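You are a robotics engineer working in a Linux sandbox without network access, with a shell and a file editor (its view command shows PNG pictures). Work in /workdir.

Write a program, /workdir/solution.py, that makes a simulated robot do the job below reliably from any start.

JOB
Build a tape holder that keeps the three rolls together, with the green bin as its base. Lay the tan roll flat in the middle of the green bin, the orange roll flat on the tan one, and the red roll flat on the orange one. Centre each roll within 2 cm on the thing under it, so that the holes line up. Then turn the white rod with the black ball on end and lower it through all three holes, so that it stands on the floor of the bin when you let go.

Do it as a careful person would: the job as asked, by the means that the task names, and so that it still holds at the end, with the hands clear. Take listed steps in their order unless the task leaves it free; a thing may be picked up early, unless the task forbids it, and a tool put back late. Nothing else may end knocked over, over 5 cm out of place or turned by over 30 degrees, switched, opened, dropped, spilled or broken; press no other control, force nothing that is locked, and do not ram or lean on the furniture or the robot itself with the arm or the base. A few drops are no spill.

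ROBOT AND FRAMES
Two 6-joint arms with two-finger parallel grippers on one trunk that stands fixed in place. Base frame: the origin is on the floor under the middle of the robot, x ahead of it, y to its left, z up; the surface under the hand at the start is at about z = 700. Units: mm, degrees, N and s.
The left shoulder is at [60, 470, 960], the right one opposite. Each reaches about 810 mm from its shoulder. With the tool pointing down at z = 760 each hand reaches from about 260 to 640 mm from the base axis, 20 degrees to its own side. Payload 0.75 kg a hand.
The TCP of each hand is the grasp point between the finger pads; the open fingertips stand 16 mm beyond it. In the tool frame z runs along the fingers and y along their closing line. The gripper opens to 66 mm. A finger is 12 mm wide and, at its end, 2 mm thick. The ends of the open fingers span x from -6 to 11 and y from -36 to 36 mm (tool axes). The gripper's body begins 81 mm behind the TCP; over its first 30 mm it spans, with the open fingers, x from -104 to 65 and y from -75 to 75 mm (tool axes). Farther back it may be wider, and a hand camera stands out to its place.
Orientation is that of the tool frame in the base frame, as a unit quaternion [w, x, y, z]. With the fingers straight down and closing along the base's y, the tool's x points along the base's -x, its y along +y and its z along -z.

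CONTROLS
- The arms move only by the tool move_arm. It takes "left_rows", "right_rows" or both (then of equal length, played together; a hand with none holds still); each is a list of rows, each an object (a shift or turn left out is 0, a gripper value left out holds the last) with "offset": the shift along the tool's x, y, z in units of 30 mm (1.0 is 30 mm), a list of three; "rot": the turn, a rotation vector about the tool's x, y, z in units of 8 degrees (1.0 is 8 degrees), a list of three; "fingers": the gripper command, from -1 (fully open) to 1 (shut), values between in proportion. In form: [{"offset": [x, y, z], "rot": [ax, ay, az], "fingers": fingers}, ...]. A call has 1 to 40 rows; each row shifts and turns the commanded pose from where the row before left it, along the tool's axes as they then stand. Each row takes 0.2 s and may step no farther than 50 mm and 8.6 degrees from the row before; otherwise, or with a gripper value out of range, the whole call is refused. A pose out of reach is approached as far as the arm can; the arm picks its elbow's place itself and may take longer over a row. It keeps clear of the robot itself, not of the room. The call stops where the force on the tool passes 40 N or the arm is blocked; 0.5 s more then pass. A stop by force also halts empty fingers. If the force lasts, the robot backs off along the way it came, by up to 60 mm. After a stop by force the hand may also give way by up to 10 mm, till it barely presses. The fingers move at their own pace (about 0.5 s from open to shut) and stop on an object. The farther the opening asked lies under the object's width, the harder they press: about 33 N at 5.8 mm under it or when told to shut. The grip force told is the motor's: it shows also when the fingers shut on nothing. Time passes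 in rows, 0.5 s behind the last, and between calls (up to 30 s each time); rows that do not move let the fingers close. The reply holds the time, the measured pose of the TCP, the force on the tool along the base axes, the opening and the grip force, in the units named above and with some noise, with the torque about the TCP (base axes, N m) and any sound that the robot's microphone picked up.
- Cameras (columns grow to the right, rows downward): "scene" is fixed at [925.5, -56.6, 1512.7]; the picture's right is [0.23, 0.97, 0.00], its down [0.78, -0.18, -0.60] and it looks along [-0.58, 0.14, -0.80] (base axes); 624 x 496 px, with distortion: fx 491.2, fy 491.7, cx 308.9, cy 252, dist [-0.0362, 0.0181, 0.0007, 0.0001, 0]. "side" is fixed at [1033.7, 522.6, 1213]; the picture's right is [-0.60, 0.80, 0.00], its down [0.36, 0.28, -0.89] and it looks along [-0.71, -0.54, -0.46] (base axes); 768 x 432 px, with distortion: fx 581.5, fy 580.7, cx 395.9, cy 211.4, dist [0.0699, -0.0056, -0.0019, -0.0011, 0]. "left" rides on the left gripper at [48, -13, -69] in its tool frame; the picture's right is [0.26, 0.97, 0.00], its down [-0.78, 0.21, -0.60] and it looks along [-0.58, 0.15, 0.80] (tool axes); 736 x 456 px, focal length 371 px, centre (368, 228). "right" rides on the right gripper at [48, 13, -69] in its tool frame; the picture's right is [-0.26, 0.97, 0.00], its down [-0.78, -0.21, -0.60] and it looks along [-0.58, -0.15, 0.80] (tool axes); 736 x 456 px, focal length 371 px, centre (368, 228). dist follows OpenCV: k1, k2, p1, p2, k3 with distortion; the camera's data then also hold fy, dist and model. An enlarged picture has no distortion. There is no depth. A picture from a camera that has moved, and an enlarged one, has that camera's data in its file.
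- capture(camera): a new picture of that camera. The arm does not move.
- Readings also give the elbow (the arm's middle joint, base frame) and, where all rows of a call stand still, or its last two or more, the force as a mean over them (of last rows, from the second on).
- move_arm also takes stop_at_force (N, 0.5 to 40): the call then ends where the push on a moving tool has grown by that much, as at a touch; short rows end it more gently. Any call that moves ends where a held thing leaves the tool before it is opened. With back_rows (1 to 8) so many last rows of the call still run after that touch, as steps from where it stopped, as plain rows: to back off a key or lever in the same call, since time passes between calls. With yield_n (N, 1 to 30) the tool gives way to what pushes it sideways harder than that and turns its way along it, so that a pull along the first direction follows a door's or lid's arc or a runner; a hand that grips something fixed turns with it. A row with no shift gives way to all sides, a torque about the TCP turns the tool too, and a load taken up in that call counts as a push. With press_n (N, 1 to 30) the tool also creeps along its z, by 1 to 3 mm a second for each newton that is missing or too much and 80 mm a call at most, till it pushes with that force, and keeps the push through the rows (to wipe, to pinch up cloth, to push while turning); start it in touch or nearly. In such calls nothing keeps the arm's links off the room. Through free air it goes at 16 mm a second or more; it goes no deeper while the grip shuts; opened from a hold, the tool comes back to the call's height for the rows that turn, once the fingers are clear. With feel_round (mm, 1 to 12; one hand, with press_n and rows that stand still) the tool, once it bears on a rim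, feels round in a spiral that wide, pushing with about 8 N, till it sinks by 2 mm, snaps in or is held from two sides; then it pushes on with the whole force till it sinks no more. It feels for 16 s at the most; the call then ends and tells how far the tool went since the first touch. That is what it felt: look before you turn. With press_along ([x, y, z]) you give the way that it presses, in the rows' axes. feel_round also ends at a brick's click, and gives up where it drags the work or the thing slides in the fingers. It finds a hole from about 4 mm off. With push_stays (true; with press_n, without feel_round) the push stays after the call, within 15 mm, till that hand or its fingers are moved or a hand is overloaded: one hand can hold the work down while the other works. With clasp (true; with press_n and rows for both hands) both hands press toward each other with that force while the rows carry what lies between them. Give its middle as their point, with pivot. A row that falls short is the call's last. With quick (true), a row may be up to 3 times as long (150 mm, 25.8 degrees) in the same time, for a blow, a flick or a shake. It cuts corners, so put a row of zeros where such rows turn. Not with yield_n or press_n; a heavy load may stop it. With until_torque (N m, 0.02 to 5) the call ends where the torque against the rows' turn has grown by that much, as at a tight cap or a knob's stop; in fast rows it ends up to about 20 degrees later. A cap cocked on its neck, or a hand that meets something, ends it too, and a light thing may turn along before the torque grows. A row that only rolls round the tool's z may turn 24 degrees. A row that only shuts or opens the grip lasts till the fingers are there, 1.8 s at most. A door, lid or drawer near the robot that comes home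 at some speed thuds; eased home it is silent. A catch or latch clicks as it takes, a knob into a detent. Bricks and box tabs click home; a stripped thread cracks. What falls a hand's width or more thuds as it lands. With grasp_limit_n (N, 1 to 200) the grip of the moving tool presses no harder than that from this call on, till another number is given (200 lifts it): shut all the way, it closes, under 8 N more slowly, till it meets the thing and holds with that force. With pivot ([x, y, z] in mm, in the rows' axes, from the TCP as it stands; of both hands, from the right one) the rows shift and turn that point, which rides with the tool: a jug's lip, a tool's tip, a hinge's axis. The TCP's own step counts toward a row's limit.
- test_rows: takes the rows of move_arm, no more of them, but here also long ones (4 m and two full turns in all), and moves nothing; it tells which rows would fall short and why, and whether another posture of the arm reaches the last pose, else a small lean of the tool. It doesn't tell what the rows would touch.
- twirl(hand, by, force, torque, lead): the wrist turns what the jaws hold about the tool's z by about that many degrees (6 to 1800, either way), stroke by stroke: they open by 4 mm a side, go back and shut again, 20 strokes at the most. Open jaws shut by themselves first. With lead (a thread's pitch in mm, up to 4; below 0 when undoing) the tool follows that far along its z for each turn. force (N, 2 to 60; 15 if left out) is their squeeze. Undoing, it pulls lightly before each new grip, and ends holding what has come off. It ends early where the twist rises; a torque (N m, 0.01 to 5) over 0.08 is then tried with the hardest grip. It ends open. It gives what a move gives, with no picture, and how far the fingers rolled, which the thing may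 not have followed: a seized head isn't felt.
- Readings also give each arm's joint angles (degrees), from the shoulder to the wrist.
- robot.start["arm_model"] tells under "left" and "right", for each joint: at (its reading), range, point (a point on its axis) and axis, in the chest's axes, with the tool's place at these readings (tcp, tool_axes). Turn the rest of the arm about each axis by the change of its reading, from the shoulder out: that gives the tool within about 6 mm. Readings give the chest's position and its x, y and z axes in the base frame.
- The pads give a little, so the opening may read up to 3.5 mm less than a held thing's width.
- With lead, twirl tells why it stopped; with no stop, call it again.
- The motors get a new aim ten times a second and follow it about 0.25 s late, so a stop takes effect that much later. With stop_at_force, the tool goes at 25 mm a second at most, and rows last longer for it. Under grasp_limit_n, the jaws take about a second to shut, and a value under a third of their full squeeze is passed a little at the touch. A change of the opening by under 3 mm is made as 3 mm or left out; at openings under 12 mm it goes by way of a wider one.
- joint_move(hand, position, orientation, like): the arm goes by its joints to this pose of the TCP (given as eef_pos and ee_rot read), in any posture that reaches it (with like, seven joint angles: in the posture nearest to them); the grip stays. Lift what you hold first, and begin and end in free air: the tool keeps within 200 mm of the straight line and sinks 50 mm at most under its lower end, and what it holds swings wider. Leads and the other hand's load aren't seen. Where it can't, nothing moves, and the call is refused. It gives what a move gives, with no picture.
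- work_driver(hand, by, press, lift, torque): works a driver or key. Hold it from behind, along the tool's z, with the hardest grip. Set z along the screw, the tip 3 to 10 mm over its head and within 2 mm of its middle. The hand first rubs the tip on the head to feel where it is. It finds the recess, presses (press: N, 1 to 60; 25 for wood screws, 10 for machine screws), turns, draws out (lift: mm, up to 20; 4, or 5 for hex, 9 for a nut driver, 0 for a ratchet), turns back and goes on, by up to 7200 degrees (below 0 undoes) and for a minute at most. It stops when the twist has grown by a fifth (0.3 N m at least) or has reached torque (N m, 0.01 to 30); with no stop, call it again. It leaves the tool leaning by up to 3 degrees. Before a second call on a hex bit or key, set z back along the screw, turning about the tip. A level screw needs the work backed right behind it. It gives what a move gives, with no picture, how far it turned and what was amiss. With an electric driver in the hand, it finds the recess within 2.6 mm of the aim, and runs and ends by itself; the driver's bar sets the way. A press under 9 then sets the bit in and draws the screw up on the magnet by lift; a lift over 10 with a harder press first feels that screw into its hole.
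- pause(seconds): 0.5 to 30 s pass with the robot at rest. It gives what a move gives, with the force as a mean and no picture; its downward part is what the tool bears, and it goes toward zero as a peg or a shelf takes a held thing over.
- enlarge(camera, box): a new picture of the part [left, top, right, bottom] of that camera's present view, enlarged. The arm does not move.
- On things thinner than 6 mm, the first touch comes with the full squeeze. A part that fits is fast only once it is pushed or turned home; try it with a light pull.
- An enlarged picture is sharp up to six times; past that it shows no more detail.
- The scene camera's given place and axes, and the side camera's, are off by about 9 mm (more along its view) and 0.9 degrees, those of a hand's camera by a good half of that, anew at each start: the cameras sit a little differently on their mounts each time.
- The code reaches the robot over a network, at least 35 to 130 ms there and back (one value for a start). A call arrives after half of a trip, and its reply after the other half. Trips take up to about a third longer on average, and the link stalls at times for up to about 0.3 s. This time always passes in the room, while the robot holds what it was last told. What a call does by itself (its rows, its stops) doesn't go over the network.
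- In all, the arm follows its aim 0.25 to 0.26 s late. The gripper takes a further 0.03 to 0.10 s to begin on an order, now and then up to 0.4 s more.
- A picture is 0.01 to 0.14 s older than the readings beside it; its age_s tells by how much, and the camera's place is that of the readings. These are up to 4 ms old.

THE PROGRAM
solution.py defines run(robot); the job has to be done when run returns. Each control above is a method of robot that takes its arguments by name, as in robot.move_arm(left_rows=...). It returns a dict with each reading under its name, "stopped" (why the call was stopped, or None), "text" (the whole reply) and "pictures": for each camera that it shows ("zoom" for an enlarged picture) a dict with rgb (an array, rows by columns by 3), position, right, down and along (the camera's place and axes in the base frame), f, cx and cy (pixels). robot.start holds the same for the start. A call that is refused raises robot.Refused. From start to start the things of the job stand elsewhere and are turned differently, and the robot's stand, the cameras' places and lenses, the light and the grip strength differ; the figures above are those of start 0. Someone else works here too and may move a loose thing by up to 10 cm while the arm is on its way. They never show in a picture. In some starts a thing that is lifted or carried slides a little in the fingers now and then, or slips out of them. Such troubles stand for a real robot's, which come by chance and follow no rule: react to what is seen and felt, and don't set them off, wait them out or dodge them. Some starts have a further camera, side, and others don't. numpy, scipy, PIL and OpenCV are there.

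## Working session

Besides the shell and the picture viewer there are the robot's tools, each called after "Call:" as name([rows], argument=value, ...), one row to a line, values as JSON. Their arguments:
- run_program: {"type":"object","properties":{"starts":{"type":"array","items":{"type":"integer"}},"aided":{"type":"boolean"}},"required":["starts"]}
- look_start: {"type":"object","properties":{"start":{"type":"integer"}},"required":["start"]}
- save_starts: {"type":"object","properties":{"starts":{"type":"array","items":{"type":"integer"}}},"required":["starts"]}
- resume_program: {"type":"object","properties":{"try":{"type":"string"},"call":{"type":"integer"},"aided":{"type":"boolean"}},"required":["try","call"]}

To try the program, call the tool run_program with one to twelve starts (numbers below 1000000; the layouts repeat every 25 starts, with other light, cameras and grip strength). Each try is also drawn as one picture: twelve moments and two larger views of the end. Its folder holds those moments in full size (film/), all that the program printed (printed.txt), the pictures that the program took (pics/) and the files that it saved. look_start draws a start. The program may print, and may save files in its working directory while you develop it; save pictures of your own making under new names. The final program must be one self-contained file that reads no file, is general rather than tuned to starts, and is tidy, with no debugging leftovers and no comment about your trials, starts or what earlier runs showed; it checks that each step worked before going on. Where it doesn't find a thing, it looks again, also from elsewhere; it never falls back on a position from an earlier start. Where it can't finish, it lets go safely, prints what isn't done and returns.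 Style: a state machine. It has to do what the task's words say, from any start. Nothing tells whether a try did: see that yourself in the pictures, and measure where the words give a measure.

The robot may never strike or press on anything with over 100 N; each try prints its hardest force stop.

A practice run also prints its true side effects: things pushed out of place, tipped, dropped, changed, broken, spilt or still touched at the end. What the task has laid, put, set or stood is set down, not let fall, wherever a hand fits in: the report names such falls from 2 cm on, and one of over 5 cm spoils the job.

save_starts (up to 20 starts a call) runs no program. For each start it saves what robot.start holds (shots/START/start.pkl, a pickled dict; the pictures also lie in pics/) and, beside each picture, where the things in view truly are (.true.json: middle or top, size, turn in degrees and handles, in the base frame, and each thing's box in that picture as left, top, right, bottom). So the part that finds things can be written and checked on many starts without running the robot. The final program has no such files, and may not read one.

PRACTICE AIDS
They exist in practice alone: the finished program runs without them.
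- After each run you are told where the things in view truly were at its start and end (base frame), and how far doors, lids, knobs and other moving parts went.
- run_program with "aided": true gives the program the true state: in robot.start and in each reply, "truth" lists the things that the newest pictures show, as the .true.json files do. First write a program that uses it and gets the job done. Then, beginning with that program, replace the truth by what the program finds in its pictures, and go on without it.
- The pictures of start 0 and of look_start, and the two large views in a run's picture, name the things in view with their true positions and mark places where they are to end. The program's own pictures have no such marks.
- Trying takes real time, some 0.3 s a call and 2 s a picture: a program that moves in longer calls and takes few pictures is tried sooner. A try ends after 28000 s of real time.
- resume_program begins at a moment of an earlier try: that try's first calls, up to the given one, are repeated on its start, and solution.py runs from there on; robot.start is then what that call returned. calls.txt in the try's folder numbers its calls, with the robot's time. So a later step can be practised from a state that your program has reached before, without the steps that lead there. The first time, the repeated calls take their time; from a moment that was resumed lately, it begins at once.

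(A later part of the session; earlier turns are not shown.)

```bash
cd /workdir && cat src/c_things.py src/d_fit.py
```

```text
# ---------------------------------------------------------------- the things

def box_gap(offsets, half):
    """The distance from a box about the origin; below 0 inside it."""
    beyond = abs(offsets) - half
    return np.linalg.norm(np.maximum(beyond, 0), axis=-1) + np.minimum(beyond.max(-1), 0)


def ring_gap(points, inner, outer, low, high, axis=2):
    """The distance from a hollow cylinder about one of the axes; below 0 inside it."""
    radius = np.linalg.norm(np.delete(points, axis, -1), axis=-1)
    offsets = np.stack([radius - (inner + outer) / 2, points[..., axis] - (low + high) / 2], -1)
    return box_gap(offsets, [(outer - inner) / 2, (high - low) / 2])


def circle(count):
    return np.array([heading(angle) for angle in np.arange(count) * 360 / count])


def rectangle(half, z):
    unit_square = [p for s in np.linspace(-1, 1, 9) for p in ((s, -1, 1), (s, 1, 1), (-1, s, 1), (1, s, 1))]
    return np.array(unit_square) * [*half, z]


class Edges:
    """Points on a thing's edges, with the edges' directions and the way to their coloured side."""

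    def __init__(self):
        self.parts = []

    def add(self, points, along, inward, colour, crease=False, keep=True):
        """A crease is a fold within the colour that is brighter on the inward side."""
        points = np.asarray(points, float)
        keep = np.broadcast_to(keep, len(points))
        self.parts.append([np.broadcast_to(a, points.shape)[keep] for a in (points, along, inward)]
                          + [np.full(keep.sum(), colour, "U8"), np.full(keep.sum(), crease)])

    def line(self, a, b, count, inward, colour, crease=False):
        a, b = np.asarray(a, float), np.asarray(b, float)
        share = (np.arange(count)[:, None] + 0.5) / count
        self.add(a + share * (b - a), unit(b - a), inward, colour, crease)

    def flanks(self, eye, axis, radius, low, high, count, colour):
        """The two straight outlines of a cylinder about `axis` through the origin."""
        across = eye - (eye @ axis) * axis
        if np.linalg.norm(across) < 1.1 * radius:
            return
        cos = radius / np.linalg.norm(across)
        for side in (-1, 1):
            out = cos * unit(across) + side * np.sqrt(1 - cos * cos) * np.cross(axis, unit(across))
            self.line(radius * out + low * axis, radius * out + high * axis, count, -out, colour)

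    def arrays(self):
        return [np.concatenate(column) for column in zip(*self.parts)]


class Thing(Body):
    """A thing of the job. In its own frame it tells:

    edges(eye): the edges that can be seen from there.
    gap(points): how far the points are from it.
    marks(): colours, with points where a picture shows them (weight over 0) or doesn't.
    coloured_right(view): whether the picture shows its colours where it is thought to be.
    rest is the height of its origin over what it lies on; yaws are the turns that look different
    when it lies flat; tilts are those it may have after a fall; hull is points that enclose it.
    """

    AXIS = UP

    def __init__(self):
        super().__init__(np.eye(4))
        self.found = self.handled = self.laid = False

    @property
    def axis(self):
        return self.pose[:3, :3] @ self.AXIS

    @property
    def tilt(self):
        """How far it is from lying flat."""
        return 90 - abs(90 - angle_between(self.axis, UP))

    @property
    def points(self):
        return to_world(self.pose, self.hull)

    def lies_on(self, base, slack=5.0):
        """Whether no part of its underside is more than `slack` off that height."""
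        return abs(self.position[2] - self.rest - base) + self.radius * np.sin(np.radians(self.tilt)) < slack

    def level(self, base):
        """Takes it to lie flat at that height."""
        axes = turn_onto(self.axis, self.flat_axis(self.axis)) @ self.pose[:3, :3]
        self.pose = pose([*self.position[:2], base + self.rest], axes)

    @staticmethod
    def flat_axis(axis):
        """The nearest direction that its axis has when it lies flat."""
        return UP if axis[2] >= 0 else -UP

    def distance(self, points):
        return self.gap(to_local(self.pose, points))


class Roll(Thing):
    """A roll of tape; its z is its axis and its origin its middle."""

    OUTER, CORE, HOLE, WALL_MIDDLE = 54.7, 40.8, 38.0, 44.6
    radius, yaws, tilts = 55.0, range(1), (14, 28, 55, 90)

    def __init__(self, colour, height):
        super().__init__()
        self.name, self.colour, self.rest = colour + " roll", colour, height / 2
        self.hull = np.vstack([self.OUTER * circle(16) + z * UP for z in (-self.rest, 0, self.rest)])

    def edges(self, eye):
        out = circle(72 if np.linalg.norm(eye) > 160 else 180)
        along = np.cross(UP, out)
        face = UP * self.rest * np.sign(eye[2])
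        side_seen = np.sum(unit(eye - self.OUTER * out) * out, axis=1)
        edges = Edges()
        edges.add(self.OUTER * out - face, along, face, "warm", keep=side_seen > 0.05)
        edges.flanks(eye, UP, self.OUTER, 3 - self.rest, self.rest - 3, 8, "warm")
        if abs(eye[2]) > self.rest + 8:
            edges.add(self.CORE * out + face, along, out, "warm")
            edges.add(self.OUTER * out + face, along, -out, "warm", keep=side_seen < -0.02)
            edges.add(self.OUTER * out + face, along, -out, "warm", True, keep=side_seen > 0.1)
        else:
            edges.add(self.OUTER * out + face, along, -face, "warm", keep=side_seen > 0.05)
        return edges

    def gap(self, points):
        return ring_gap(points, self.HOLE, self.OUTER, -self.rest, self.rest)

    def marks(self):
        ring, top = circle(24), self.rest * UP
        return [(self.colour, 47 * ring + top, 0.6), (self.colour, 52 * ring, 0.4),
                ("warm", 22 * ring + top, -0.4), ("warm", 70 * ring + top, -0.4)]

    def coloured_right(self, view):
        out = circle(36)
        points = to_world(self.pose, np.r_[self.OUTER * out - UP * self.rest / 2, 50 * out])
        amounts = {colour: view.amount(colour, points) for colour in ("tan", "orange", "red")}
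        return amounts[self.colour] >= max(0.12, *amounts.values())


class Bin(Thing):
    """The open bin; its x is its long axis and its origin the middle of its underside."""

    LIP, BODY, INSIDE = np.array([85.8, 65.8]), np.array([79.7, 59.7]), np.array([75.0, 55.0])
    RIM_Z, LIP_Z, FLOOR_Z = 59.5, 46.5, 6.3
    name, radius, rest, yaws, tilts = "green bin", 108.0, 0.0, range(0, 180, 10), ()
    hull = np.array(list(itertools.product((-LIP[0], LIP[0]), (-LIP[1], LIP[1]), (0, RIM_Z))))

    def edges(self, eye):
        edges = Edges()
        for axis, sign in itertools.product((0, 1), (-1, 1)):
            out, along = np.eye(3)[axis] * sign, np.eye(3)[1 - axis]
            if eye @ out < self.LIP[axis]:
                levels = [(self.LIP, self.RIM_Z - 0.6, -out, "bin", False)]
            else:
                levels = [(self.BODY, 0.5, UP, "green", False), (self.LIP, self.LIP_Z, UP, "green", True)]
            if eye @ out < self.INSIDE[axis] - 25:
                levels += [(self.INSIDE, self.RIM_Z - 0.8, out, "green", True),
                           (self.INSIDE, self.FLOOR_Z, -out, "green", True)]
            for half, z, *look in levels:
                middle, reach = out * half[axis] + UP * z, along * (half[1 - axis] - 7)
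                edges.line(middle - reach, middle + reach, 22 if axis else 16, *look)
        for sx, sy in itertools.product((-1, 1), repeat=2):
            corner = np.r_[(self.BODY - 0.3) * (sx, sy), 0]
            if (eye[0] * sx > self.BODY[0]) != (eye[1] * sy > self.BODY[1]):
                edges.line(corner + 4 * UP, corner + 40 * UP, 6, -corner, "green")
        return edges

    def gap(self, points):
        def block(half, low, high):
            return box_gap(points - UP * (low + high) / 2, np.r_[half, (high - low) / 2])

        outside = np.minimum(block(self.BODY, 0, self.RIM_Z), block(self.LIP, self.LIP_Z, self.RIM_Z))
        return np.maximum(outside, -block(self.INSIDE, self.FLOOR_Z, 400))

    def marks(self):
        return [("bin", rectangle(self.LIP - 6, self.RIM_Z), 0.6), ("bin", rectangle(self.BODY - 6, 0), 0.4),
                ("bin", rectangle(self.LIP + 12, self.RIM_Z), -0.5), ("bin", rectangle(self.BODY + 14, 0), -0.5)]

    def coloured_right(self, view):
        return view.amount("green", to_world(self.pose, rectangle(self.LIP - 5, self.RIM_Z))) > 0.3


class Rod(Thing):
    """The rod; its x points from the yoke to the ball and its origin is its middle."""

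    HALF, TUBE, BALL, BALL_X, YOKE, YOKE_X = 100.0, 12.7, 21.0, 82.0, 27.0, -58.0
    AXIS = np.array([1.0, 0, 0])
    name, radius, rest, yaws, tilts = "rod", 105.0, 21.0, range(0, 360, 8), (-30, -15, 15, 30, 50, 70, 90)
    hull = np.vstack([np.roll(circle(8), 1, axis=1) * radius + [x, 0, 0] for x, radius in
                      ((-100, 21), (-60, 21), (-20, 13), (20, 13), (55, 13), (82, 21), (100, 13))])

    @property
    def tilt(self):
        return abs(90 - angle_between(self.axis, UP))

    @staticmethod
    def flat_axis(axis):
        return unit(axis * [1, 1, 0])

    def level(self, base):
        self.pose = pose([*self.position[:2], base + self.rest], about_z(bearing(self.axis)))

    def point(self, x):
        return self.position + x * self.axis

    def edges(self, eye):
        axis, edges = self.AXIS, Edges()
        count = 30 if np.linalg.norm(eye) > 110 else 60
        edges.flanks(eye, axis, self.TUBE, self.YOKE_X + 6, self.BALL_X - 22, count, "white")
        middle = axis * self.BALL_X
        look = unit(eye - middle)
        cos = self.BALL / max(np.linalg.norm(eye - middle), 1.1 * self.BALL)
        first = unit(np.cross(look, axis + 1e-3))
        ring = circle(48) @ np.array([first, np.cross(look, first), look])
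        out = cos * look + np.sqrt(1 - cos * cos) * ring
        edges.add(middle + self.BALL * out, np.cross(look, ring), -ring, "black", keep=abs(out[:, 0]) < 0.72)
        if unit(eye - axis * self.HALF)[0] > (0.15 if np.linalg.norm(eye - middle) < 250 else 0.4):
            out = np.roll(circle(32), 1, axis=1)
            end = np.where(out @ eye > self.TUBE, self.HALF - 1.3, self.HALF)[:, None] * axis
            edges.add(end + self.TUBE * out, np.cross(axis, out), -out, "grey")
        return edges

    def gap(self, points):
        tube = ring_gap(points, -self.TUBE, self.TUBE, -self.HALF, self.HALF, axis=0)
        yoke = ring_gap(points, -self.YOKE, self.YOKE - 3, -self.HALF, self.YOKE_X, axis=0)
        ball = np.linalg.norm(points - [self.BALL_X, 0, 0], axis=-1) - self.BALL
        return np.minimum.reduce([tube, yoke, np.maximum(ball, points[..., 0] - self.HALF)])

    def marks(self):
        line = np.linspace(-50, 50, 14)[:, None] * self.AXIS
        return [("white", line, 0.65), ("black", (self.BALL_X - 3) * self.AXIS + 9 * circle(6), 0.35),
                ("white", np.r_[line + [0, 36, 0], line - [0, 36, 0]], -0.65)]

    def coloured_right(self, view):
        tube = self.point(np.linspace(-50, 58, 18)[:, None])
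        ball = self.point(self.BALL_X) + 14 * circle(12) @ view.camera[:3, :3].T
        return (view.amount("white", tube, best=0.3) > 0.4
                and (view.amount("black", ball, best=0.5) > 0.55 or not view.shows(ball).all()))


class Fingers(Thing):
    """The outlines of the two fingers as the hand's own camera sees them, in the tool frame."""

    name, radius = "fingers", 80.0

    def __init__(self, opening):
        super().__init__()
        self.opening = opening

    def edges(self, eye):
        edges = Edges()
        for side in (-1, 1):
            y = side * self.opening / 2
            heel = [-0.81, y - side * 0.54, 16]
            edges.line([8.79, y + side * 1.77, 16], [18.2, y + side * 20.29, -29], 20, [-1, -side, 0], "black")
            edges.line(heel, [8.79, *heel[1:]], 8, [0, side, -1], "black")
            edges.line(heel, [-16.62, y + side * 3.72, -29], 20, [1, side, 0], "black")
        return edges

    def gap(self, points):
        return np.ones(points.shape[:-1])


# ---------------------------------------------------------------- fitting models to pictures

def hidden(points, eye, solids):
    """Which of the points have one of the solids between them and the eye."""
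    steps = np.r_[np.arange(3, 120, 3.0), np.arange(120, 420, 10.0)]
    rays = points[:, None] + unit(eye - points)[:, None] * steps[:, None]
    before = steps < np.linalg.norm(eye - points, axis=1)[:, None]
    blocked = np.zeros(len(points), bool)
    for solid in solids:
        if np.linalg.norm(solid.position - points.mean(0)) < 400 + solid.radius:
            blocked |= np.any((solid.distance(rays) < -1) & before, axis=1)
    return blocked


class Match:
    """The edges that a picture shows near where a thing's model puts them."""

    def __init__(self, view, thing, reach, others=()):
        self.view, self.thing = view, thing
        eye = view.camera[:3, 3]
        local, along, inward, colours, creases = thing.edges(to_local(thing.pose, eye)).arrays()
        points = to_world(thing.pose, local)
        keep = view.shows(points, 5)
        if keep.any():
            keep[keep] = ~hidden(points[keep], eye, [thing, *(o for o in others if o is not thing)])
        local, along, inward, colours, creases, points = (
            a[keep] for a in (local, along, inward, colours, creases, points))
        pixels = view.project(points)
        tangent = unit(view.project(to_world(thing.pose, local + 0.5 * along)) - pixels)
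        normal = tangent @ [[0, 1], [-1, 0]]
        inside = view.project(to_world(thing.pose, local + 0.5 * unit(inward))) - pixels
        normal *= -np.sign(np.sum(normal * inside, axis=1))[:, None]
        scale = view.focal[0] / view.depth(points)
        offset, found = np.zeros(len(points)), np.zeros(len(points), bool)
        for colour in set(colours):
            some = colours == colour
            offset[some], found[some] = self.search(
                pixels[some], normal[some], reach * scale[some] + 1.5, colour, creases[some])
        covered = np.zeros(len(points), bool)  # By a finger or an arm, which are black.
        if len(points):
            dark = view.sample(view.likeness("black"), (pixels + 2 * normal)[None])[0] > 0.5
            covered = dark & (colours != "grey")
        self.expected = int(np.sum(found | ~covered))
        self.local, self.normal, self.scale = local[found], normal[found], scale[found]
        self.target = (pixels + offset[:, None] * normal)[found]
        self.crease = creases[found]

    def search(self, pixels, normal, reach, colour, crease):
        """Along each normal, the offset of the edge that best fits the colours on its two sides."""
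        view, gap = self.view, 3
        width = int(min(reach.max(), 110)) + gap + 1
        offsets = np.arange(-width, width + 1.0)
        line = pixels[:, None] + offsets[:, None] * normal[:, None]
        sideways = 1.5 * (normal @ [[0, 1], [-1, 0]])[:, None]

        def profile(image):
            return sum(view.sample(image, line + k * sideways) for k in (-1, 0, 1)) / 3

        rgb, like = profile(view.rgb), profile(view.likeness(colour))
        slope = np.linalg.norm(np.gradient(rgb, axis=1), axis=2)
        inner, outer = np.roll(like, gap, 1), np.roll(like, -gap, 1)
        light = rgb.sum(2) + 0.1
        darkening = 1 - np.roll(light, -gap, 1) / np.roll(light, gap, 1)
        fold = np.minimum(inner, outer) * ramp(darkening, 0.03, 0.3) * 0.7 * (reach < 16)[:, None]
        if colour == "bin":  # The floor behind the rim is green too, and not always of a bluer kind.
            inner = np.roll(profile(view.likeness("green")), gap, 1)
            outer *= 1 - 0.4 * ramp(abs(darkening), 0.1, 0.3)
        if colour == "white":  # The tube is shiny, and dark where it mirrors a finger.
            pale = profile(view.likeness("pale"))
            inner, outer = np.maximum(inner, 0.6 * np.roll(pale, gap, 1)), np.roll(pale, -gap, 1)
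        outline = inner * (1 - outer)
        if colour == "green":  # The bin's label begins right under its lip.
            fold = np.maximum(fold, outline)
        score = np.where(crease[:, None], fold, outline) * ramp(slope, 0.004, 0.02)
        if colour not in ("black", "grey"):  # Where a black finger covers a thing, that isn't its edge.
            score *= 1 - np.roll(profile(view.likeness("black")), -gap - 1, 1)
        peak = (slope >= np.roll(slope, 1, 1)) & (slope > np.roll(slope, -1, 1))
        seen = np.all((line > gap) & (line < view.size - 1 - gap), axis=2)
        score *= peak & seen & (abs(offsets) <= np.minimum(reach, width - gap - 1)[:, None])
        rank = score * np.sqrt(slope) * (1 - 0.5 * (offsets / reach[:, None]) ** 2) * (score > 0.15)
        best = np.clip(np.argmax(rank, axis=1), 1, len(offsets) - 2)
        rows = np.arange(len(pixels))
        a, b, c = (slope[rows, best + k] for k in (-1, 0, 1))
        fine = np.clip(0.5 * (a - c) / np.minimum(a - 2 * b + c, -1e-9), -0.5, 0.5)
        return offsets[best] + fine, rank[rows, best] > 0

    def errors(self):
        """How far each found edge lies outside the model's, in mm at the thing."""
        pixels = self.view.project(to_world(self.thing.pose, self.local))
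        return np.sum((self.target - pixels) * self.normal, axis=1) / self.scale

    def slopes(self, body):
        """How the model's edges move outward as the body shifts and turns."""
        points = to_world(self.thing.pose, self.local)
        camera = self.view.camera
        local = to_local(camera, points)
        sight = np.c_[self.normal, -np.sum(self.normal * local[:, :2], axis=1) / local[:, 2]]
        push = sight @ camera[:3, :3].T
        sign = (body is self.thing) - (body is self.view.body)
        return sign * np.c_[push, np.radians(np.cross(points - body.position, push))]

    def good(self):
        return int(np.sum(abs(self.errors()) < 0.6 + 1.0 / self.scale))


class Fit:
    """Adjusts the poses of the `free` bodies till the models' edges lie on the pictures' edges.

    sights: pairs of a view and a thing in it. free: for each body, how far it may be off
    (three shifts and three turns along the world's axes). reaches: how far to search, by turns.
    """

    def __init__(self, sights, free, reaches, others=()):
        self.before = {body: body.pose for body in free}
        stiffness = 1 / np.concatenate([np.asarray(free[body], float) for body in free]) ** 2
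        for reach in reaches:
            self.matches = [Match(view, thing, reach, others) for view, thing in sights]
            for narrowing in (1.0, 0.5, 0.25, 0.15):
                system = np.diag(stiffness)
                pull = stiffness * np.concatenate([difference(self.before[body], body.pose) for body in free])
                for match in self.matches:
                    errors = match.errors()
                    noise = 0.3 + 0.5 / match.scale
                    spread = np.maximum(noise, reach * narrowing)
                    weights = 1 / (1 + (errors / spread) ** 2) ** 2 / (noise * spread) / 6
                    slopes = np.hstack([match.slopes(body) for body in free])
                    system += slopes.T @ (slopes * weights[:, None])
                    pull += slopes.T @ (errors * weights)
                for body, step in zip(free, np.linalg.solve(system, pull).reshape(-1, 6)):
                    body.pose = moved(body.pose, step[:3], step[3:])

    def share(self):
        """The share of the models' edge points that lie on edges of the pictures."""
        return sum(m.good() for m in self.matches) / max(sum(m.expected for m in self.matches), 1)

    def merit(self):
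        return sum(m.good() ** 2 / max(m.expected, 1) for m in self.matches)

    def witnesses(self, thing, share=0.45):
        """The views that show the thing's edges where it is now thought to be."""
        return [m.view for m in self.matches if m.thing is thing and m.good() >= max(20, share * m.expected)]
```

```bash
cd /workdir && cat src/g_arm.py dev/diag.py dev/replay.py dev/common.py
```

```text
# ---------------------------------------------------------------- moving an arm

class Trouble(Exception):
    """A step has not gone as it should."""


class Arm:
    """One arm. `tool` is where its tool truly is, as far as the pictures have told."""

    OPEN = 66.0
    AT_REST = np.array([0.0, 1, 1, 0, 0, 0])
    AS_LENGTHS = np.array([1, 1, 1, 3, 3, 3.0])

    def __init__(self, robot, hand):
        self.robot, self.hand = robot, hand
        self.chain = Chain(robot.start, hand)
        self.offsets, self.remainder, self.sighted = np.zeros(6), np.zeros(6), False
        self.slack, self.opening = self.AT_REST, self.OPEN
        self.read(robot.start)
        self.last_seen, self.push = self.tool, 0.0
        picture = robot.start["pictures"][hand]
        self.gains = colour_balance(picture["rgb"])
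        self.mount = self.find_mount(picture)

    def find_mount(self, picture):
        """The camera's true pose on the hand, from how it shows the fingers. It may be far off along its view."""
        given, options = inverse(self.tool) @ camera_pose(picture), []
        view = View(picture, Body(given), self.gains)
        for shift in (0, -7, 7, -14, 14):
            view.body.pose = given @ pose(shift * UP)
            fit = Fit([(view, Fingers(self.width))], {view.body: [25, 25, 25, 2, 2, 2]}, (12, 6, 3, 1.5, 1))
            options.append((fit.merit(), view.body.pose))
        return max(options, key=lambda option: option[0])[1]

    def read(self, reply):
        axes = Rotation.from_quat(np.roll(reply[self.hand + "_ee_rot"], -1)).as_matrix()
        self.joints = self.chain.solve(pose(reply[self.hand + "_eef_pos"], axes))[0]
        self.width = reply[self.hand + "_width"]

    @property
    def tool(self):
        return moved(self.chain.forward(self.joints + self.offsets), self.remainder[:3], self.remainder[3:])

    def view(self):
        picture = self.robot.capture(camera=self.hand)["pictures"][self.hand]
        return View(picture, Body(self.tool), self.gains, self.mount)

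    def learn(self, tool):
        """Takes the tool's pose as a picture shows it, and puts the difference down to the joints."""
        joints = self.joints + self.offsets
        slopes = self.chain.jacobian(joints) * self.AS_LENGTHS[:, None]
        error = difference(tool, self.chain.forward(joints)) * self.AS_LENGTHS
        self.offsets = self.offsets + np.linalg.solve(slopes.T @ slopes + np.eye(6), slopes.T @ error)
        self.remainder = difference(tool, self.chain.forward(self.joints + self.offsets))
        self.sighted, self.last_seen = True, tool

    def solve(self, tool):
        """The joint readings at which the tool is in this pose, and the reach to spare."""
        joints, spare = self.chain.solve(moved(tool, -self.remainder[:3], -self.remainder[3:]))
        return joints - self.offsets, spare

    def ease(self, tool):
        """How far the pose is from the arm's limits and from a straight wrist; below 0 it won't do."""
        joints, spare = self.solve(tool)
        room = np.minimum(joints - self.chain.low, self.chain.high - joints) - [10, 1.5, 5, 75, 10, 15]
        return min(spare - 10, 2 * (joints[4] - 14), *(room * [2, 5, 2, 2, 2, 2]))

    def coordinates(self, tool):
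        """Distance and bearing from the shoulder, height, spin of the wrist and lean of the fingers."""
        place = tool[:3, 3] - self.chain.shoulder
        upright = turn_onto(tool[:3, 2], -UP) @ tool[:3, :3]
        roll = self.solve(tool)[0][5]
        spin = roll + wrap(bearing(place) - bearing(-upright[:, 0]) - roll)
        return np.r_[np.hypot(*place[:2]), bearing(place), place[2], spin, turn_vector(upright.T @ tool[:3, :3])]

    def pose_at(self, coordinates):
        distance, swing, height, spin = coordinates[:4]
        return pose(self.chain.shoulder + distance * heading(swing) + height * UP,
                    about_z(swing - spin) @ DOWN @ turn(coordinates[4:]))

    def between(self, start, end, step):
        """Poses after `start` up to `end`, on an arc about the shoulder and at most `step` apart."""
        a, b = self.coordinates(start), self.coordinates(end)
        change = abs(b - a)
        length = np.linalg.norm([change[0], np.radians(change[1]) * max(a[0], b[0]), change[2]])
        angle = abs(b[1] - a[1] - b[3] + a[3]) + np.linalg.norm(change[4:])
        count = int(np.ceil(max(length / step, 4 * angle / step, 1)))
        return [self.pose_at(a + (b - a) * (i + 1) / count) for i in range(count)]

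    def command(self, joints):
        """The pose to ask for so that the joints, which drag by their friction, come to these angles."""
        reach = apart(self.chain.links(joints)[1], self.chain.shoulder)
        drag = np.array([0.13, 1.04 + 0.0016 * (reach - 450), 0.36, 0.13, 0.15, 0.17])
        return self.chain.forward(joints + [0, -0.25 - drag[1], -0.45, 0, 0.1, 0] + drag * self.slack)

    def go(self, *tools, step=24.0):
        """Moves the tool through the poses, by about `step` mm a row."""
        joints, commands = self.joints, [self.command(self.joints)]
        for start, end, following in zip((self.tool, *tools), tools, (*tools[1:], tools[-1])):
            for tool in self.between(start, end, step):
                aim, spare = self.solve(tool)
                self.slack = np.clip(self.slack + (aim - joints) / 0.06, -1, 1)
                last, command = commands[-1], self.command(aim)
                size = difference(command, last)
                bend = abs(aim[2] - joints[2]) / (2 + max(spare, 0) / 10)  # A stretched elbow has to go slowly.
                count = int(np.ceil(max(np.linalg.norm(size[:3]) / 40, np.linalg.norm(size[3:]) / 8, bend, 1)))
                commands += [blend(last, command, (i + 1) / count) for i in range(count)]
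                joints = aim
            if angle_between(end[:3, 3] - start[:3, 3], following[:3, 3] - end[:3, 3]) > 50:
                commands.append(commands[-1])  # The arm trails: it is let catch up at corners and at the end.
        steps = [inverse(a) @ b for a, b in zip(commands, commands[1:])]
        rows = [{"offset": (s[:3, 3] / 30).tolist(), "rot": (turn_vector(s[:3, :3]) / 8).tolist()} for s in steps]
        for first in range(0, len(rows), 40):
            self.play(rows[first:first + 40])

    def settle(self, tool, tolerance):
        """Nudges the tool till it is within the tolerance of the pose, and tells whether it is."""
        for _ in range(3):
            if self.miss(tool) > tolerance:
                self.go(tool)
        return self.miss(tool) <= tolerance

    def press(self, *tools):
        """Goes slowly down through the poses. Gives how far the tool stays over the last, which adds to its push."""
        self.go(*tools, step=6)
        short = max(self.tool[2, 3] - tools[-1][2, 3], 0)
        self.push += short
        return short

    def relax(self):
        """Takes the push off, so that the hand doesn't spring when it lets go. Friction keeps it where it is."""
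        push, self.push = min(self.push, 40), 0.0
        if push > 4:
            self.play([{"offset": (self.tool[2, :3] * push / 60).tolist()}] * 2)

    @property
    def empty(self):
        return self.width < 8

    def miss(self, tool):
        return np.linalg.norm(tool[:3, 3] - self.tool[:3, 3])

    def grip(self, opening, force=200.0):
        self.opening = min(opening, self.OPEN)
        self.play([{}], grasp_limit_n=force)

    def play(self, rows, **options):
        options[self.hand + "_rows"] = [dict(row, fingers=1 - 2 * self.opening / self.OPEN) for row in rows]
        reply = self.robot.move_arm(**options)
        self.read(reply)
        if reply["stopped"]:
            self.slack, self.push = self.AT_REST, 0.0
            raise Trouble(f"the {self.hand} arm was {reply['stopped']}")


# ================= development hook (not part of the program)
import pickle, time, traceback
np.set_printoptions(precision=1,suppress=True,linewidth=200)
_NAMES={'tape roll':'tan roll','marking tape roll':'orange roll','warning tape roll':'red roll','parts bin':'green bin','downrod':'rod'}
NOSIDE=False
class _Rec:
    def __init__(s,robot):
        s._r=robot;s.log=[];s.truth={};s.Refused=robot.Refused;s.start=robot.start;s.note(robot.start);s.n=0
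        if NOSIDE: s.start=dict(s.start,pictures={k:v for k,v in s.start['pictures'].items() if k!='side'})
        s.log.append(('start',None,s.strip(s.start)))
    def strip(s,r):
        r=dict(r)
        if r.get('pictures'): r['pictures']={k:{a:b for a,b in p.items() if a!='rgb'} for k,p in r['pictures'].items()}
        return r
    def note(s,r):
        for t in r.get('truth') or []:
            if t['name'] in _NAMES: s.truth[_NAMES[t['name']]]=t
    def __getattr__(s,name):
        f=getattr(s._r,name)
        def call(**kw):
            try: r=f(**kw)
            except s.Refused as e:
                s.log.append((name,kw,('refused',str(e))));raise
            s.n+=1;s.note(r);s.log.append((name,kw,s.strip(r)));s.last=r
            if r.get('stopped'): print('   stopped:',r['text'][:60].replace('\n',' '),r['stopped'])
            if 'sound' in r.get('text',''): print('   SOUND',[l for l in r['text'].split('\n') if 'sound' in l])
            return r
        return call
def _report(job,rec,name,res):
    W=job.world;m=job.move;out=f'[{rec.n:3d}] {name:8s}->{res:8s}'
    def mid(t): return t.position+(30*UP if t is W.bin else 0)
    T=rec.truth;g=np.zeros(3)
    if 'green bin' in T and W.bin.found: g=np.array(T['green bin']['centre'])-mid(W.bin)
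    if name=='survey':
        out+=f' gauge{g[:2]}'
        for t in W.order:
            out+=f' {t.name.split()[0]}'+(f'{(mid(t)+g-T[t.name]["centre"]) if t.name in T else mid(t)}' if t.found else ' MISSING')
        out+=f' holder {len(W.holder)}'
    elif m is not None:
        a=m.arm;t=m.thing
        if name=='plan':
            c=a.coordinates(m.pick)
            out+=f' {t.name} {a.hand} {"spot "+str(m.spot[:2,3]) if m.spot is not None else ""} pick{c[[0,3,4,5]].round()} opening {m.opening}'
        else:
            out+=f' w{a.width} tool{a.tool[:3,3]+g}'
            if name in('approach',): out+=f' off{a.offsets} rem{a.remainder[:3]}'
            if t.name in T:
                tt=T[t.name];out+=f' true{tt["centre"]} tilt{tt["tilt"]} est-true{t.position+g-tt["centre"]} tilt{t.tilt:.1f}'
                if isinstance(t,Roll) and name=='grasp': out+=f' phase{wrap(bearing(a.tool[:3,1])-tt["yaw"]-18,36):.1f}'
                if name in('align','lower','release') and 'green bin' in T: out+=f' inbin{(np.array(tt["centre"])-T["green bin"]["centre"])@about_z(T["green bin"]["yaw"])} ph{wrap(tt["yaw"]-T["green bin"]["yaw"],36)}'
            if name in('upend','carry'): out+=f' at{a.coordinates(a.tool)[[0,3,4,5]].round()}'
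            if job.holding and t is W.rod: out+=f' hang{m.hang:.0f} ball{to_world(m.held,[82,0,0])}'
            elif job.holding: out+=f' held{m.held[:3,3]} ax{m.held[:3,:3]@t.AXIS*57.3}'
    print(out)
_run=run
def run(robot):
    rec=_Rec(robot);t0=time.process_time()
    for st in State:
        name=st.name.lower()
        if hasattr(Job,name) and not hasattr(getattr(Job,name),'wrapped'):
            def wrap_(f,name):
                def g(self):
                    res='TROUBLE'
                    try:
                        r=f(self);res=r.name;return r
                    finally:
                        try: _report(self,self.world.robot,name,res)
                        except Exception as e: print('report failed',repr(e))
                g.wrapped=True;return g
            setattr(Job,name,wrap_(getattr(Job,name),name))
    if not hasattr(Job.close,'wrapped'):
        _close=Job.close
        def close(self):
            try: _close(self)
            finally:
                m=self.move;T=self.world.robot.truth.get(m.thing.name)
                if isinstance(m.thing,Roll) and T: print(f'      probe w{m.arm.width} phase{wrap(bearing(m.arm.tool[:3,1])-T["yaw"]-18,36):.1f}')
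        close.wrapped=True;Job.close=close
    if getattr(robot,'replay',None) is True: return _run(rec)
    import io
    buf=io.StringIO()
    try:
        with contextlib.redirect_stdout(buf): _run(rec)
    except Exception: buf.write('CRASH '+traceback.format_exc()[-700:])
    finally:
        open('diag.txt','w').write(buf.getvalue())
        print('\n'.join(l[:150] for l in buf.getvalue().split('CRASH')[0].split('\n') if l and l[0] not in '[ ' or 'SOUND' in l)[-900:],*buf.getvalue().split('CRASH')[1:])
        print('cpu %.0f s'%(time.process_time()-t0),'side' in rec.start['pictures'])
        pickle.dump(rec.log,open('log.pkl','wb'))
"""usage: from replay import *; job=replay('runs/011_start1', upto=call number)"""
import sys;sys.path.insert(0,'/workdir/dev')
from common import *
import common
from PIL import Image
class Stop(BaseException): pass
class Player:
    replay=True
    class Refused(Exception): pass
    def __init__(s,d,upto=10**9):
        s.d=d;s.log=pickle.load(open(d+'/log.pkl','rb'));s.n=0;s.upto=upto
        fs=sorted(glob.glob(d+'/pics/*.png'),key=lambda f:int(os.path.basename(f).split('_')[0]))
        s.files={(0,os.path.basename(f)[4:-4]):f for f in fs if os.path.basename(f).startswith('000_')}
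        rest=[f for f in fs if not os.path.basename(f).startswith('000_')]
        calls=[(n,next(iter(l[2]['pictures']))) for n,l in enumerate(s.log) if l[0] in('capture','enlarge') and isinstance(l[2],dict)]
        assert len(calls)==len(rest),(len(calls),len(rest))
        s.files.update(zip(calls,rest));s.start=s.reply(0)
    def reply(s,n):
        r=dict(s.log[n][2])
        if r.get('pictures'):
            ps={}
            for k,p in r['pictures'].items():
                f=s.files.get((n,k))
                ps[k]=dict(p,rgb=np.array(Image.open(f).convert('RGB'))) if f else p
            r['pictures']=ps
        return r
    def __getattr__(s,name):
        def call(**kw):
            if s.n>=s.upto or s.n+1>=len(s.log): raise Stop('end')
            if s.log[s.n+1][0]!=name: raise Stop(f'diverged at {s.n+1}: {name} vs {s.log[s.n+1][0]}')
            s.n+=1
            if isinstance(s.log[s.n][2],tuple): raise s.Refused(s.log[s.n][2][1])
            return s.reply(s.n)
        return call
def replay(d,upto=10**9,src=None):
    """runs the solution that made the run (src file) or the current sources; gives namespace and job"""
    ns={}
    code=open(src).read() if src else ''.join(open(f).read() for f in sorted(glob.glob('/workdir/src/*.py')))+open('/workdir/dev/diag.py').read()
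    exec(compile(code,'sol','exec'),ns)
    keep={}
    init=ns['Job'].__init__
    def new(self,robot): keep['job']=self;init(self,robot)
    ns['Job'].__init__=new
    try: ns['run'](Player(d,upto))
    except Stop as e: print('replay:',e)
    return ns,keep['job']
import pickle,json,glob,sys,os,time
sys.path.insert(0,'/workdir/dev')
for _f in sorted(glob.glob('/workdir/src/*.py')):
    if os.environ.get('UPTO') and os.path.basename(_f)[0]>os.environ['UPTO']: break
    exec(compile(open(_f).read(),_f,'exec'))
from mont import mont
np.set_printoptions(precision=2,suppress=True,linewidth=200)
NAMES={'tape roll':'tan','marking tape roll':'orange','warning tape roll':'red','parts bin':'bin','downrod':'rod'}
def true_things(T):
    out={}
    for t in T:
        n=NAMES.get(t['name'])
        if n is None: continue
        c=np.array(t['centre'],float);R=turn([0,0,t['yaw']])
        if n=='bin': o=Bin();o.pose=pose(c-30*UP,R)
        elif n=='rod': o=Rod();o.pose=pose(c,R)
        else: o=Roll(n,50 if n=='orange' else 48);o.pose=pose(c,R)
        o.found=True;o.t=t;out[n]=o
    return out
def draw(view,matches,scale=1):
    im=np.clip(view.rgb[:,:,::-1]*255,0,255).astype(np.uint8).copy()
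    im=cv2.resize(im,None,fx=scale,fy=scale)
    for m in matches:
        if m.view is not view: continue
        loc=m.thing.edges(to_local(m.thing.pose,view.camera[:3,3])).arrays()[0]
        for p in view.project(to_world(m.thing.pose,loc)):
            if abs(p).max()<5000: cv2.circle(im,tuple(((p+.5)*scale-.5).round().astype(int)),1,(255,0,255),-1)
        e=m.errors()
        for p,q,s in zip(m.target,e,m.scale):
            cv2.circle(im,tuple(((p+.5)*scale-.5).round().astype(int)),2,(0,255,255) if abs(q)<0.6+1/s else (0,0,255),1)
    return im
def qpose(r,h):
    q=r[h+'_ee_rot'];return pose(r[h+'_eef_pos'],Rotation.from_quat([q[1],q[2],q[3],q[0]]).as_matrix())
```

```bash
cd /workdir && cat src/a_geometry.py src/b_views.py src/e_find.py src/f_chain.py
```

```text
"""Stacks three tape rolls in the green bin and stands the rod in their holes.

Things are found by fitting their outlines to the pictures. The same fits tell where the soft
arms truly are and how a thing sits in the fingers. A state machine (Job) moves one thing at a time.
"""
import collections
import contextlib
import copy
import enum
import functools
import itertools

import cv2
import numpy as np
from scipy.spatial.transform import Rotation

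TABLE_Z = 700.0
UP = np.array([0.0, 0.0, 1.0])
DOWN = np.diag([-1.0, 1.0, -1.0])  # The tool's axes with the fingers straight down.
HANDS = ("left", "right")


# ---------------------------------------------------------------- geometry
# A pose is a 4 x 4 matrix. Lengths are in mm, angles in degrees.

def unit(v):
    v = np.asarray(v, float)
    return v / (np.linalg.norm(v, axis=-1, keepdims=True) + 1e-12)


def heading(angle):
    return np.array([np.cos(np.radians(angle)), np.sin(np.radians(angle)), 0.0])


def bearing(v):
    return np.degrees(np.arctan2(v[1], v[0]))


def wrap(angle, period=360.0):
    return (angle + period / 2) % period - period / 2


def angle_between(a, b):
    return np.degrees(np.arccos(np.clip(unit(a) @ unit(b), -1, 1)))


def turn(vector):
    """The rotation matrix of a rotation vector."""
    return cv2.Rodrigues(np.radians(np.asarray(vector, float)))[0]


def about_y(angle):
    c, s = np.cos(np.radians(angle)), np.sin(np.radians(angle))
    return np.array([[c, 0, s], [0, 1, 0], [-s, 0, c]])


def about_z(angle):
    c, s = np.cos(np.radians(angle)), np.sin(np.radians(angle))
    return np.array([[c, -s, 0], [s, c, 0], [0, 0, 1]])


def turn_vector(matrix):
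    return Rotation.from_matrix(matrix).as_rotvec(degrees=True)


def turn_onto(a, b):
    """The smallest rotation that takes direction a to direction b."""
    return turn(unit(np.cross(a, b)) * angle_between(a, b))


def pose(position=(0, 0, 0), axes=None):
    result = np.eye(4)
    result[:3, 3] = position
    if axes is not None:
        result[:3, :3] = axes
    return result


def inverse(frame):
    return pose(-frame[:3, :3].T @ frame[:3, 3], frame[:3, :3].T)


def to_world(frame, points):
    return np.asarray(points, float) @ frame[:3, :3].T + frame[:3, 3]


def to_local(frame, points):
    return (np.asarray(points, float) - frame[:3, 3]) @ frame[:3, :3]


def moved(frame, shift=(0, 0, 0), rotation=(0, 0, 0)):
    """The pose shifted, and turned about its own origin, along the world's axes."""
    return pose(frame[:3, 3] + shift, turn(rotation) @ frame[:3, :3])


def raised(frame, height):
    return pose(frame[:3, 3] + height * UP, frame[:3, :3])


def backed(tool, distance):
    """The tool's pose drawn back along its fingers."""
    return tool @ pose(-distance * UP)


def difference(a, b):
    """The shift and the rotation vector that lead from pose b to pose a."""
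    return np.r_[a[:3, 3] - b[:3, 3], turn_vector(a[:3, :3] @ b[:3, :3].T)]


def apart(a, b):
    """The distance between two points, seen from above."""
    return np.hypot(a[0] - b[0], a[1] - b[1])


def blend(a, b, share):
    step = difference(b, a) * share
    return moved(a, step[:3], step[3:])


def ramp(x, low, high):
    return np.clip((x - low) / (high - low), 0.0, 1.0)


# ---------------------------------------------------------------- pictures

TABLE_COLOUR = np.array([0.59, 0.925, 1.0])
# Hue ramps up between the first two numbers and down between the next two;
# the last two are the ramp of the saturation.
HUES = {
    "red": (-28, -18, 10, 16, 0.18, 0.30),
    "orange": (11, 17, 33, 39, 0.22, 0.34),
    "tan": (32, 38, 66, 85, 0.14, 0.26),
    "warm": (-28, -18, 66, 85, 0.16, 0.28),
    "green": (105, 122, 158, 172, 0.25, 0.40),
    "bin": (115, 128, 148, 154, 0.30, 0.45),
    "table": (170, 180, 205, 220, 0.12, 0.22),
    "shadow": (75, 90, 205, 220, 0.32, 0.38),
}


def colour_balance(rgb):
    """Channel gains that take a camera's colour cast out, judged by the table if that is in view."""
    small = rgb[::4, ::4].astype(np.float32) / 255
    hue, sat, val = cv2.split(cv2.cvtColor(small, cv2.COLOR_RGB2HSV))
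    table = (hue > 176) & (hue < 206) & (sat > 0.2) & (sat < 0.6) & (val > 0.4) & (val < 0.97)
    if table.mean() < 0.04:
        return np.ones(3, np.float32)
    gains = TABLE_COLOUR / np.median(small[table], axis=0)
    return np.clip(gains / gains[1], 0.85, 1.18).astype(np.float32)


def camera_pose(picture):
    axes = np.array([picture["right"], picture["down"], picture["along"]], float).T
    return pose(picture["position"], Rotation.from_matrix(axes).as_matrix())


class Body:
    """Anything with a pose that a fit may adjust."""

    def __init__(self, frame):
        self.pose = np.array(frame, float)

    @property
    def position(self):
        return self.pose[:3, 3]


class View:
    """A picture whose camera sits at `mount` on `body`."""

    def __init__(self, picture, body, gains, mount=None):
        self.body, self.gains = body, gains
        self.mount = np.eye(4) if mount is None else mount
        self.focal = np.array([picture["f"], picture.get("fy", picture["f"])], float)
        self.centre = np.array([picture["cx"], picture["cy"]], float) - 0.5
        self.dist = picture.get("dist")
        raw = np.asarray(picture["rgb"], np.float32) / 255
        self.rgb = cv2.GaussianBlur(raw, (0, 0), 0.8) * gains
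        self.size = np.array(self.rgb.shape[1::-1])
        self.maps = {}

    @property
    def camera(self):
        return self.body.pose @ self.mount

    def project(self, points):
        local = to_local(self.camera, points)
        flat = local[..., :2] / np.maximum(local[..., 2:], 1.0)
        if self.dist is not None:
            k1, k2, p1, p2, k3 = self.dist
            x, y = np.moveaxis(np.clip(flat, -1.5, 1.5), -1, 0)
            r = x * x + y * y
            s = 1 + r * (k1 + r * (k2 + r * k3))
            flat = np.stack([x * s + 2 * p1 * x * y + p2 * (r + 2 * x * x),
                             y * s + 2 * p2 * x * y + p1 * (r + 2 * y * y)], -1)
        return flat * self.focal + self.centre

    def depth(self, points):
        return to_local(self.camera, points)[..., 2]

    def shows(self, points, margin=3):
        pixels = self.project(points)
        inside = np.all((pixels > margin) & (pixels < self.size - 1 - margin), axis=-1)
        return inside & (self.depth(points) > 15)

    def likeness(self, colour):
        """For each pixel, how well it matches the named colour, from 0 to 1."""
        if colour not in self.maps:
            hue, sat, val = cv2.split(cv2.cvtColor(self.rgb, cv2.COLOR_RGB2HSV))
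            if colour == "pale":
                match = ramp(-sat, -0.28, -0.16) * ramp(val, 0.15, 0.25)
            elif colour in ("white", "grey"):
                match = self.likeness("pale") * ramp(val, 0.38, 0.55)
            elif colour == "black":
                match = ramp(-val, -0.42, -0.28) * ramp(-sat * val, -0.16, -0.10) * (1 - self.likeness("shadow"))
            else:
                a, b, c, d, pale, strong = HUES[colour]
                hue = np.where(hue > 300, hue - 360, hue)
                match = (ramp(hue, a, b) * ramp(-hue, -d, -c) * ramp(sat, pale, strong)
                         * ramp(sat * val, 0.03, 0.07))
            self.maps[colour] = match.astype(np.float32)
        return self.maps[colour]

    def amount(self, colour, points, best=1.0):
        """How much of the colour the picture shows at the points that it takes in, or at the best share of them."""
        pixels = self.project(points)[self.shows(points)]
        if not len(pixels):
            return 0.0
        return np.sort(self.sample(self.likeness(colour), pixels[None])[0])[int(len(pixels) * (1 - best)):].mean()

    @staticmethod
    def sample(image, pixels, border=cv2.BORDER_REPLICATE):
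        return cv2.remap(image, pixels.astype(np.float32), None, cv2.INTER_LINEAR, borderMode=border)


# ---------------------------------------------------------------- finding things

CELL = 4.0
GRID = np.stack(np.meshgrid(np.arange(100, 900, CELL), np.arange(-720, 720, CELL), indexing="ij"), -1)
HELD_STILL = 1e-3


def from_above(view, colour, z):
    """The colour's likeness at each cell of the grid, in the level plane at height z."""
    points = np.dstack([GRID, np.full(GRID.shape[:2], z)])
    pixels = np.where(view.shows(points, 0)[..., None], view.project(points), -9)
    return view.sample(view.likeness(colour), pixels, cv2.BORDER_CONSTANT)


def table_area(view):
    """The cells within the outline of the table, as far as the picture shows it."""
    table = cv2.morphologyEx((from_above(view, "table", TABLE_Z) > 0.5).astype(np.uint8),
                             cv2.MORPH_OPEN, np.ones((9, 9)))
    area = np.zeros_like(table)
    count, labels, stats, _ = cv2.connectedComponentsWithStats(table)
    if count > 1:
        large = 1 + np.flatnonzero(stats[1:, cv2.CC_STAT_AREA] > 0.15 * stats[1:, cv2.CC_STAT_AREA].max())
        cv2.fillConvexPoly(area, cv2.convexHull(cv2.findNonZero(np.isin(labels, large).astype(np.uint8))), 1)
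    return area


def likely_poses(thing, view, base=TABLE_Z, count=5, askew=False):
    """The poses in which the picture looks most as if the thing lay, flat or askew, at the height `base`."""
    if askew:
        attitudes = [about_z(yaw) @ about_y(-tilt) for yaw in range(0, 360, 15) for tilt in thing.tilts]
    else:
        attitudes = [about_z(yaw) for yaw in thing.yaws]
    area = table_area(view)
    area = cv2.erode(area, np.ones((19, 19))) if isinstance(thing, Bin) else cv2.dilate(area, np.ones((25, 25)))
    border, (rows, columns), peaks = 36, area.shape, []

    @functools.cache
    def layer(colour, level):
        return np.pad(from_above(view, colour, base + 6 * level), border)

    for axes in attitudes:
        height = -(thing.hull @ axes[2]).min()
        score = np.zeros(area.shape, np.float32)
        for colour, points, weight in thing.marks():
            for i, j, level in np.round((points @ axes.T + height * UP) / [CELL, CELL, 6]).astype(int):
                score += weight / len(points) * layer(colour, level)[border + i:, border + j:][:rows, :columns]
        score *= area
        for _ in range(count):
            i, j = np.unravel_index(score.argmax(), score.shape)
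            peaks.append((score[i, j], pose([*GRID[i, j], base + height], axes)))
            cv2.circle(score, (int(j), int(i)), 6, 0, cv2.FILLED)
    poses = []
    peaks.sort(key=lambda peak: -peak[0])
    for score, guess in peaks:
        if len(poses) < count and score > max(0.15, 0.5 * peaks[0][0]) and all(
                apart(guess[:3, 3], p[:3, 3]) > 25 or np.linalg.norm(difference(guess, p)[3:]) > 25 for p in poses):
            poses.append(guess)
    return poses


def doubt_of(thing, shift, angle):
    """How far a fit may move the thing. What lies flat stays flat."""
    if thing.tilt < 0.1:
        return [shift, shift, HELD_STILL, HELD_STILL, HELD_STILL, angle]
    return [shift] * 3 + [angle] * 3


def best_fit(thing, views, guesses, others, doubt=None, reaches=(16, 8, 4, 2)):
    """Fits the thing from each guess and leaves it in the best sound pose. Gives that fit's share, or 0."""
    best, known = (0.0, 0.0, thing.pose), thing.position
    for guess in guesses:
        thing.pose = guess
        fit = Fit([(view, thing) for view in views], {thing: doubt or doubt_of(thing, 30, 20)}, reaches, others)
        stayed = np.linalg.norm(thing.position - known) < 20  # Elsewhere, its colours have to tell it from others.
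        if fit.merit() > best[0] and any(stayed or thing.coloured_right(view) for view in fit.witnesses(thing)):
            best = fit.merit(), fit.share(), thing.pose
    thing.pose = best[2]
    return best[1]


# ---------------------------------------------------------------- arm kinematics

class Chain:
    """One arm's joints: swing, shoulder, elbow, forearm roll, wrist bend and wrist roll."""

    UPPER, OFFSET, FOREARM, HAND = 300.0, 59.55, 300.0, 199.8

    def __init__(self, start, hand):
        model = start["arm_model"][hand]
        self.shoulder = np.array(start["chest position"]) + model["point"][1]
        self.low, self.high = np.delete(model["range"], 2, axis=0).T  # The third of the seven is fixed.

    def links(self, joints):
        """The elbow, the wrist and the tool's pose."""
        axes = about_z(joints[0]) @ about_y(joints[1])
        elbow = self.shoulder + axes @ [self.OFFSET, 0, self.UPPER]
        axes = axes @ about_y(joints[2])
        wrist = elbow + axes[:, 2] * self.FOREARM
        axes = axes @ about_z(joints[3]) @ about_y(joints[4]) @ about_z(joints[5])
        return elbow, wrist, pose(wrist + axes[:, 2] * self.HAND, axes)

    def forward(self, joints):
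        return self.links(joints)[2]

    def solve(self, tool):
        """The joint angles, elbow up and wrist bent forward, and how much reach is to spare."""
        arm = tool[:3, 3] - tool[:3, 2] * self.HAND - self.shoulder
        upper, span = np.hypot(self.UPPER, self.OFFSET), np.linalg.norm(arm)
        spare = upper + self.FOREARM - span
        bend = np.arccos(np.clip((span ** 2 - upper ** 2 - self.FOREARM ** 2) / (2 * upper * self.FOREARM), -1, 1))
        lift = np.arctan2(self.FOREARM * np.sin(bend), upper + self.FOREARM * np.cos(bend))
        kink = np.arctan2(self.OFFSET, self.UPPER)
        swing = bearing(arm)
        shoulder = np.degrees(np.arctan2(np.hypot(arm[0], arm[1]), arm[2]) - lift - kink)
        elbow = np.degrees(bend + kink)
        rest = (about_z(swing) @ about_y(shoulder + elbow)).T @ tool[:3, :3]
        roll = bearing(rest[:, 2])
        wrist = np.degrees(np.arccos(np.clip(rest[2, 2], -1, 1)))
        spin = bearing(((about_z(roll) @ about_y(wrist)).T @ rest)[:, 0])
        return np.array([swing, shoulder, elbow, roll, wrist, spin]), spare

    def jacobian(self, joints):
        """Shift and turn of the tool for one degree of each joint."""
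        here = self.forward(joints)
        return np.array([difference(self.forward(joints + 0.01 * step), here) / 0.01 for step in np.eye(6)]).T
```

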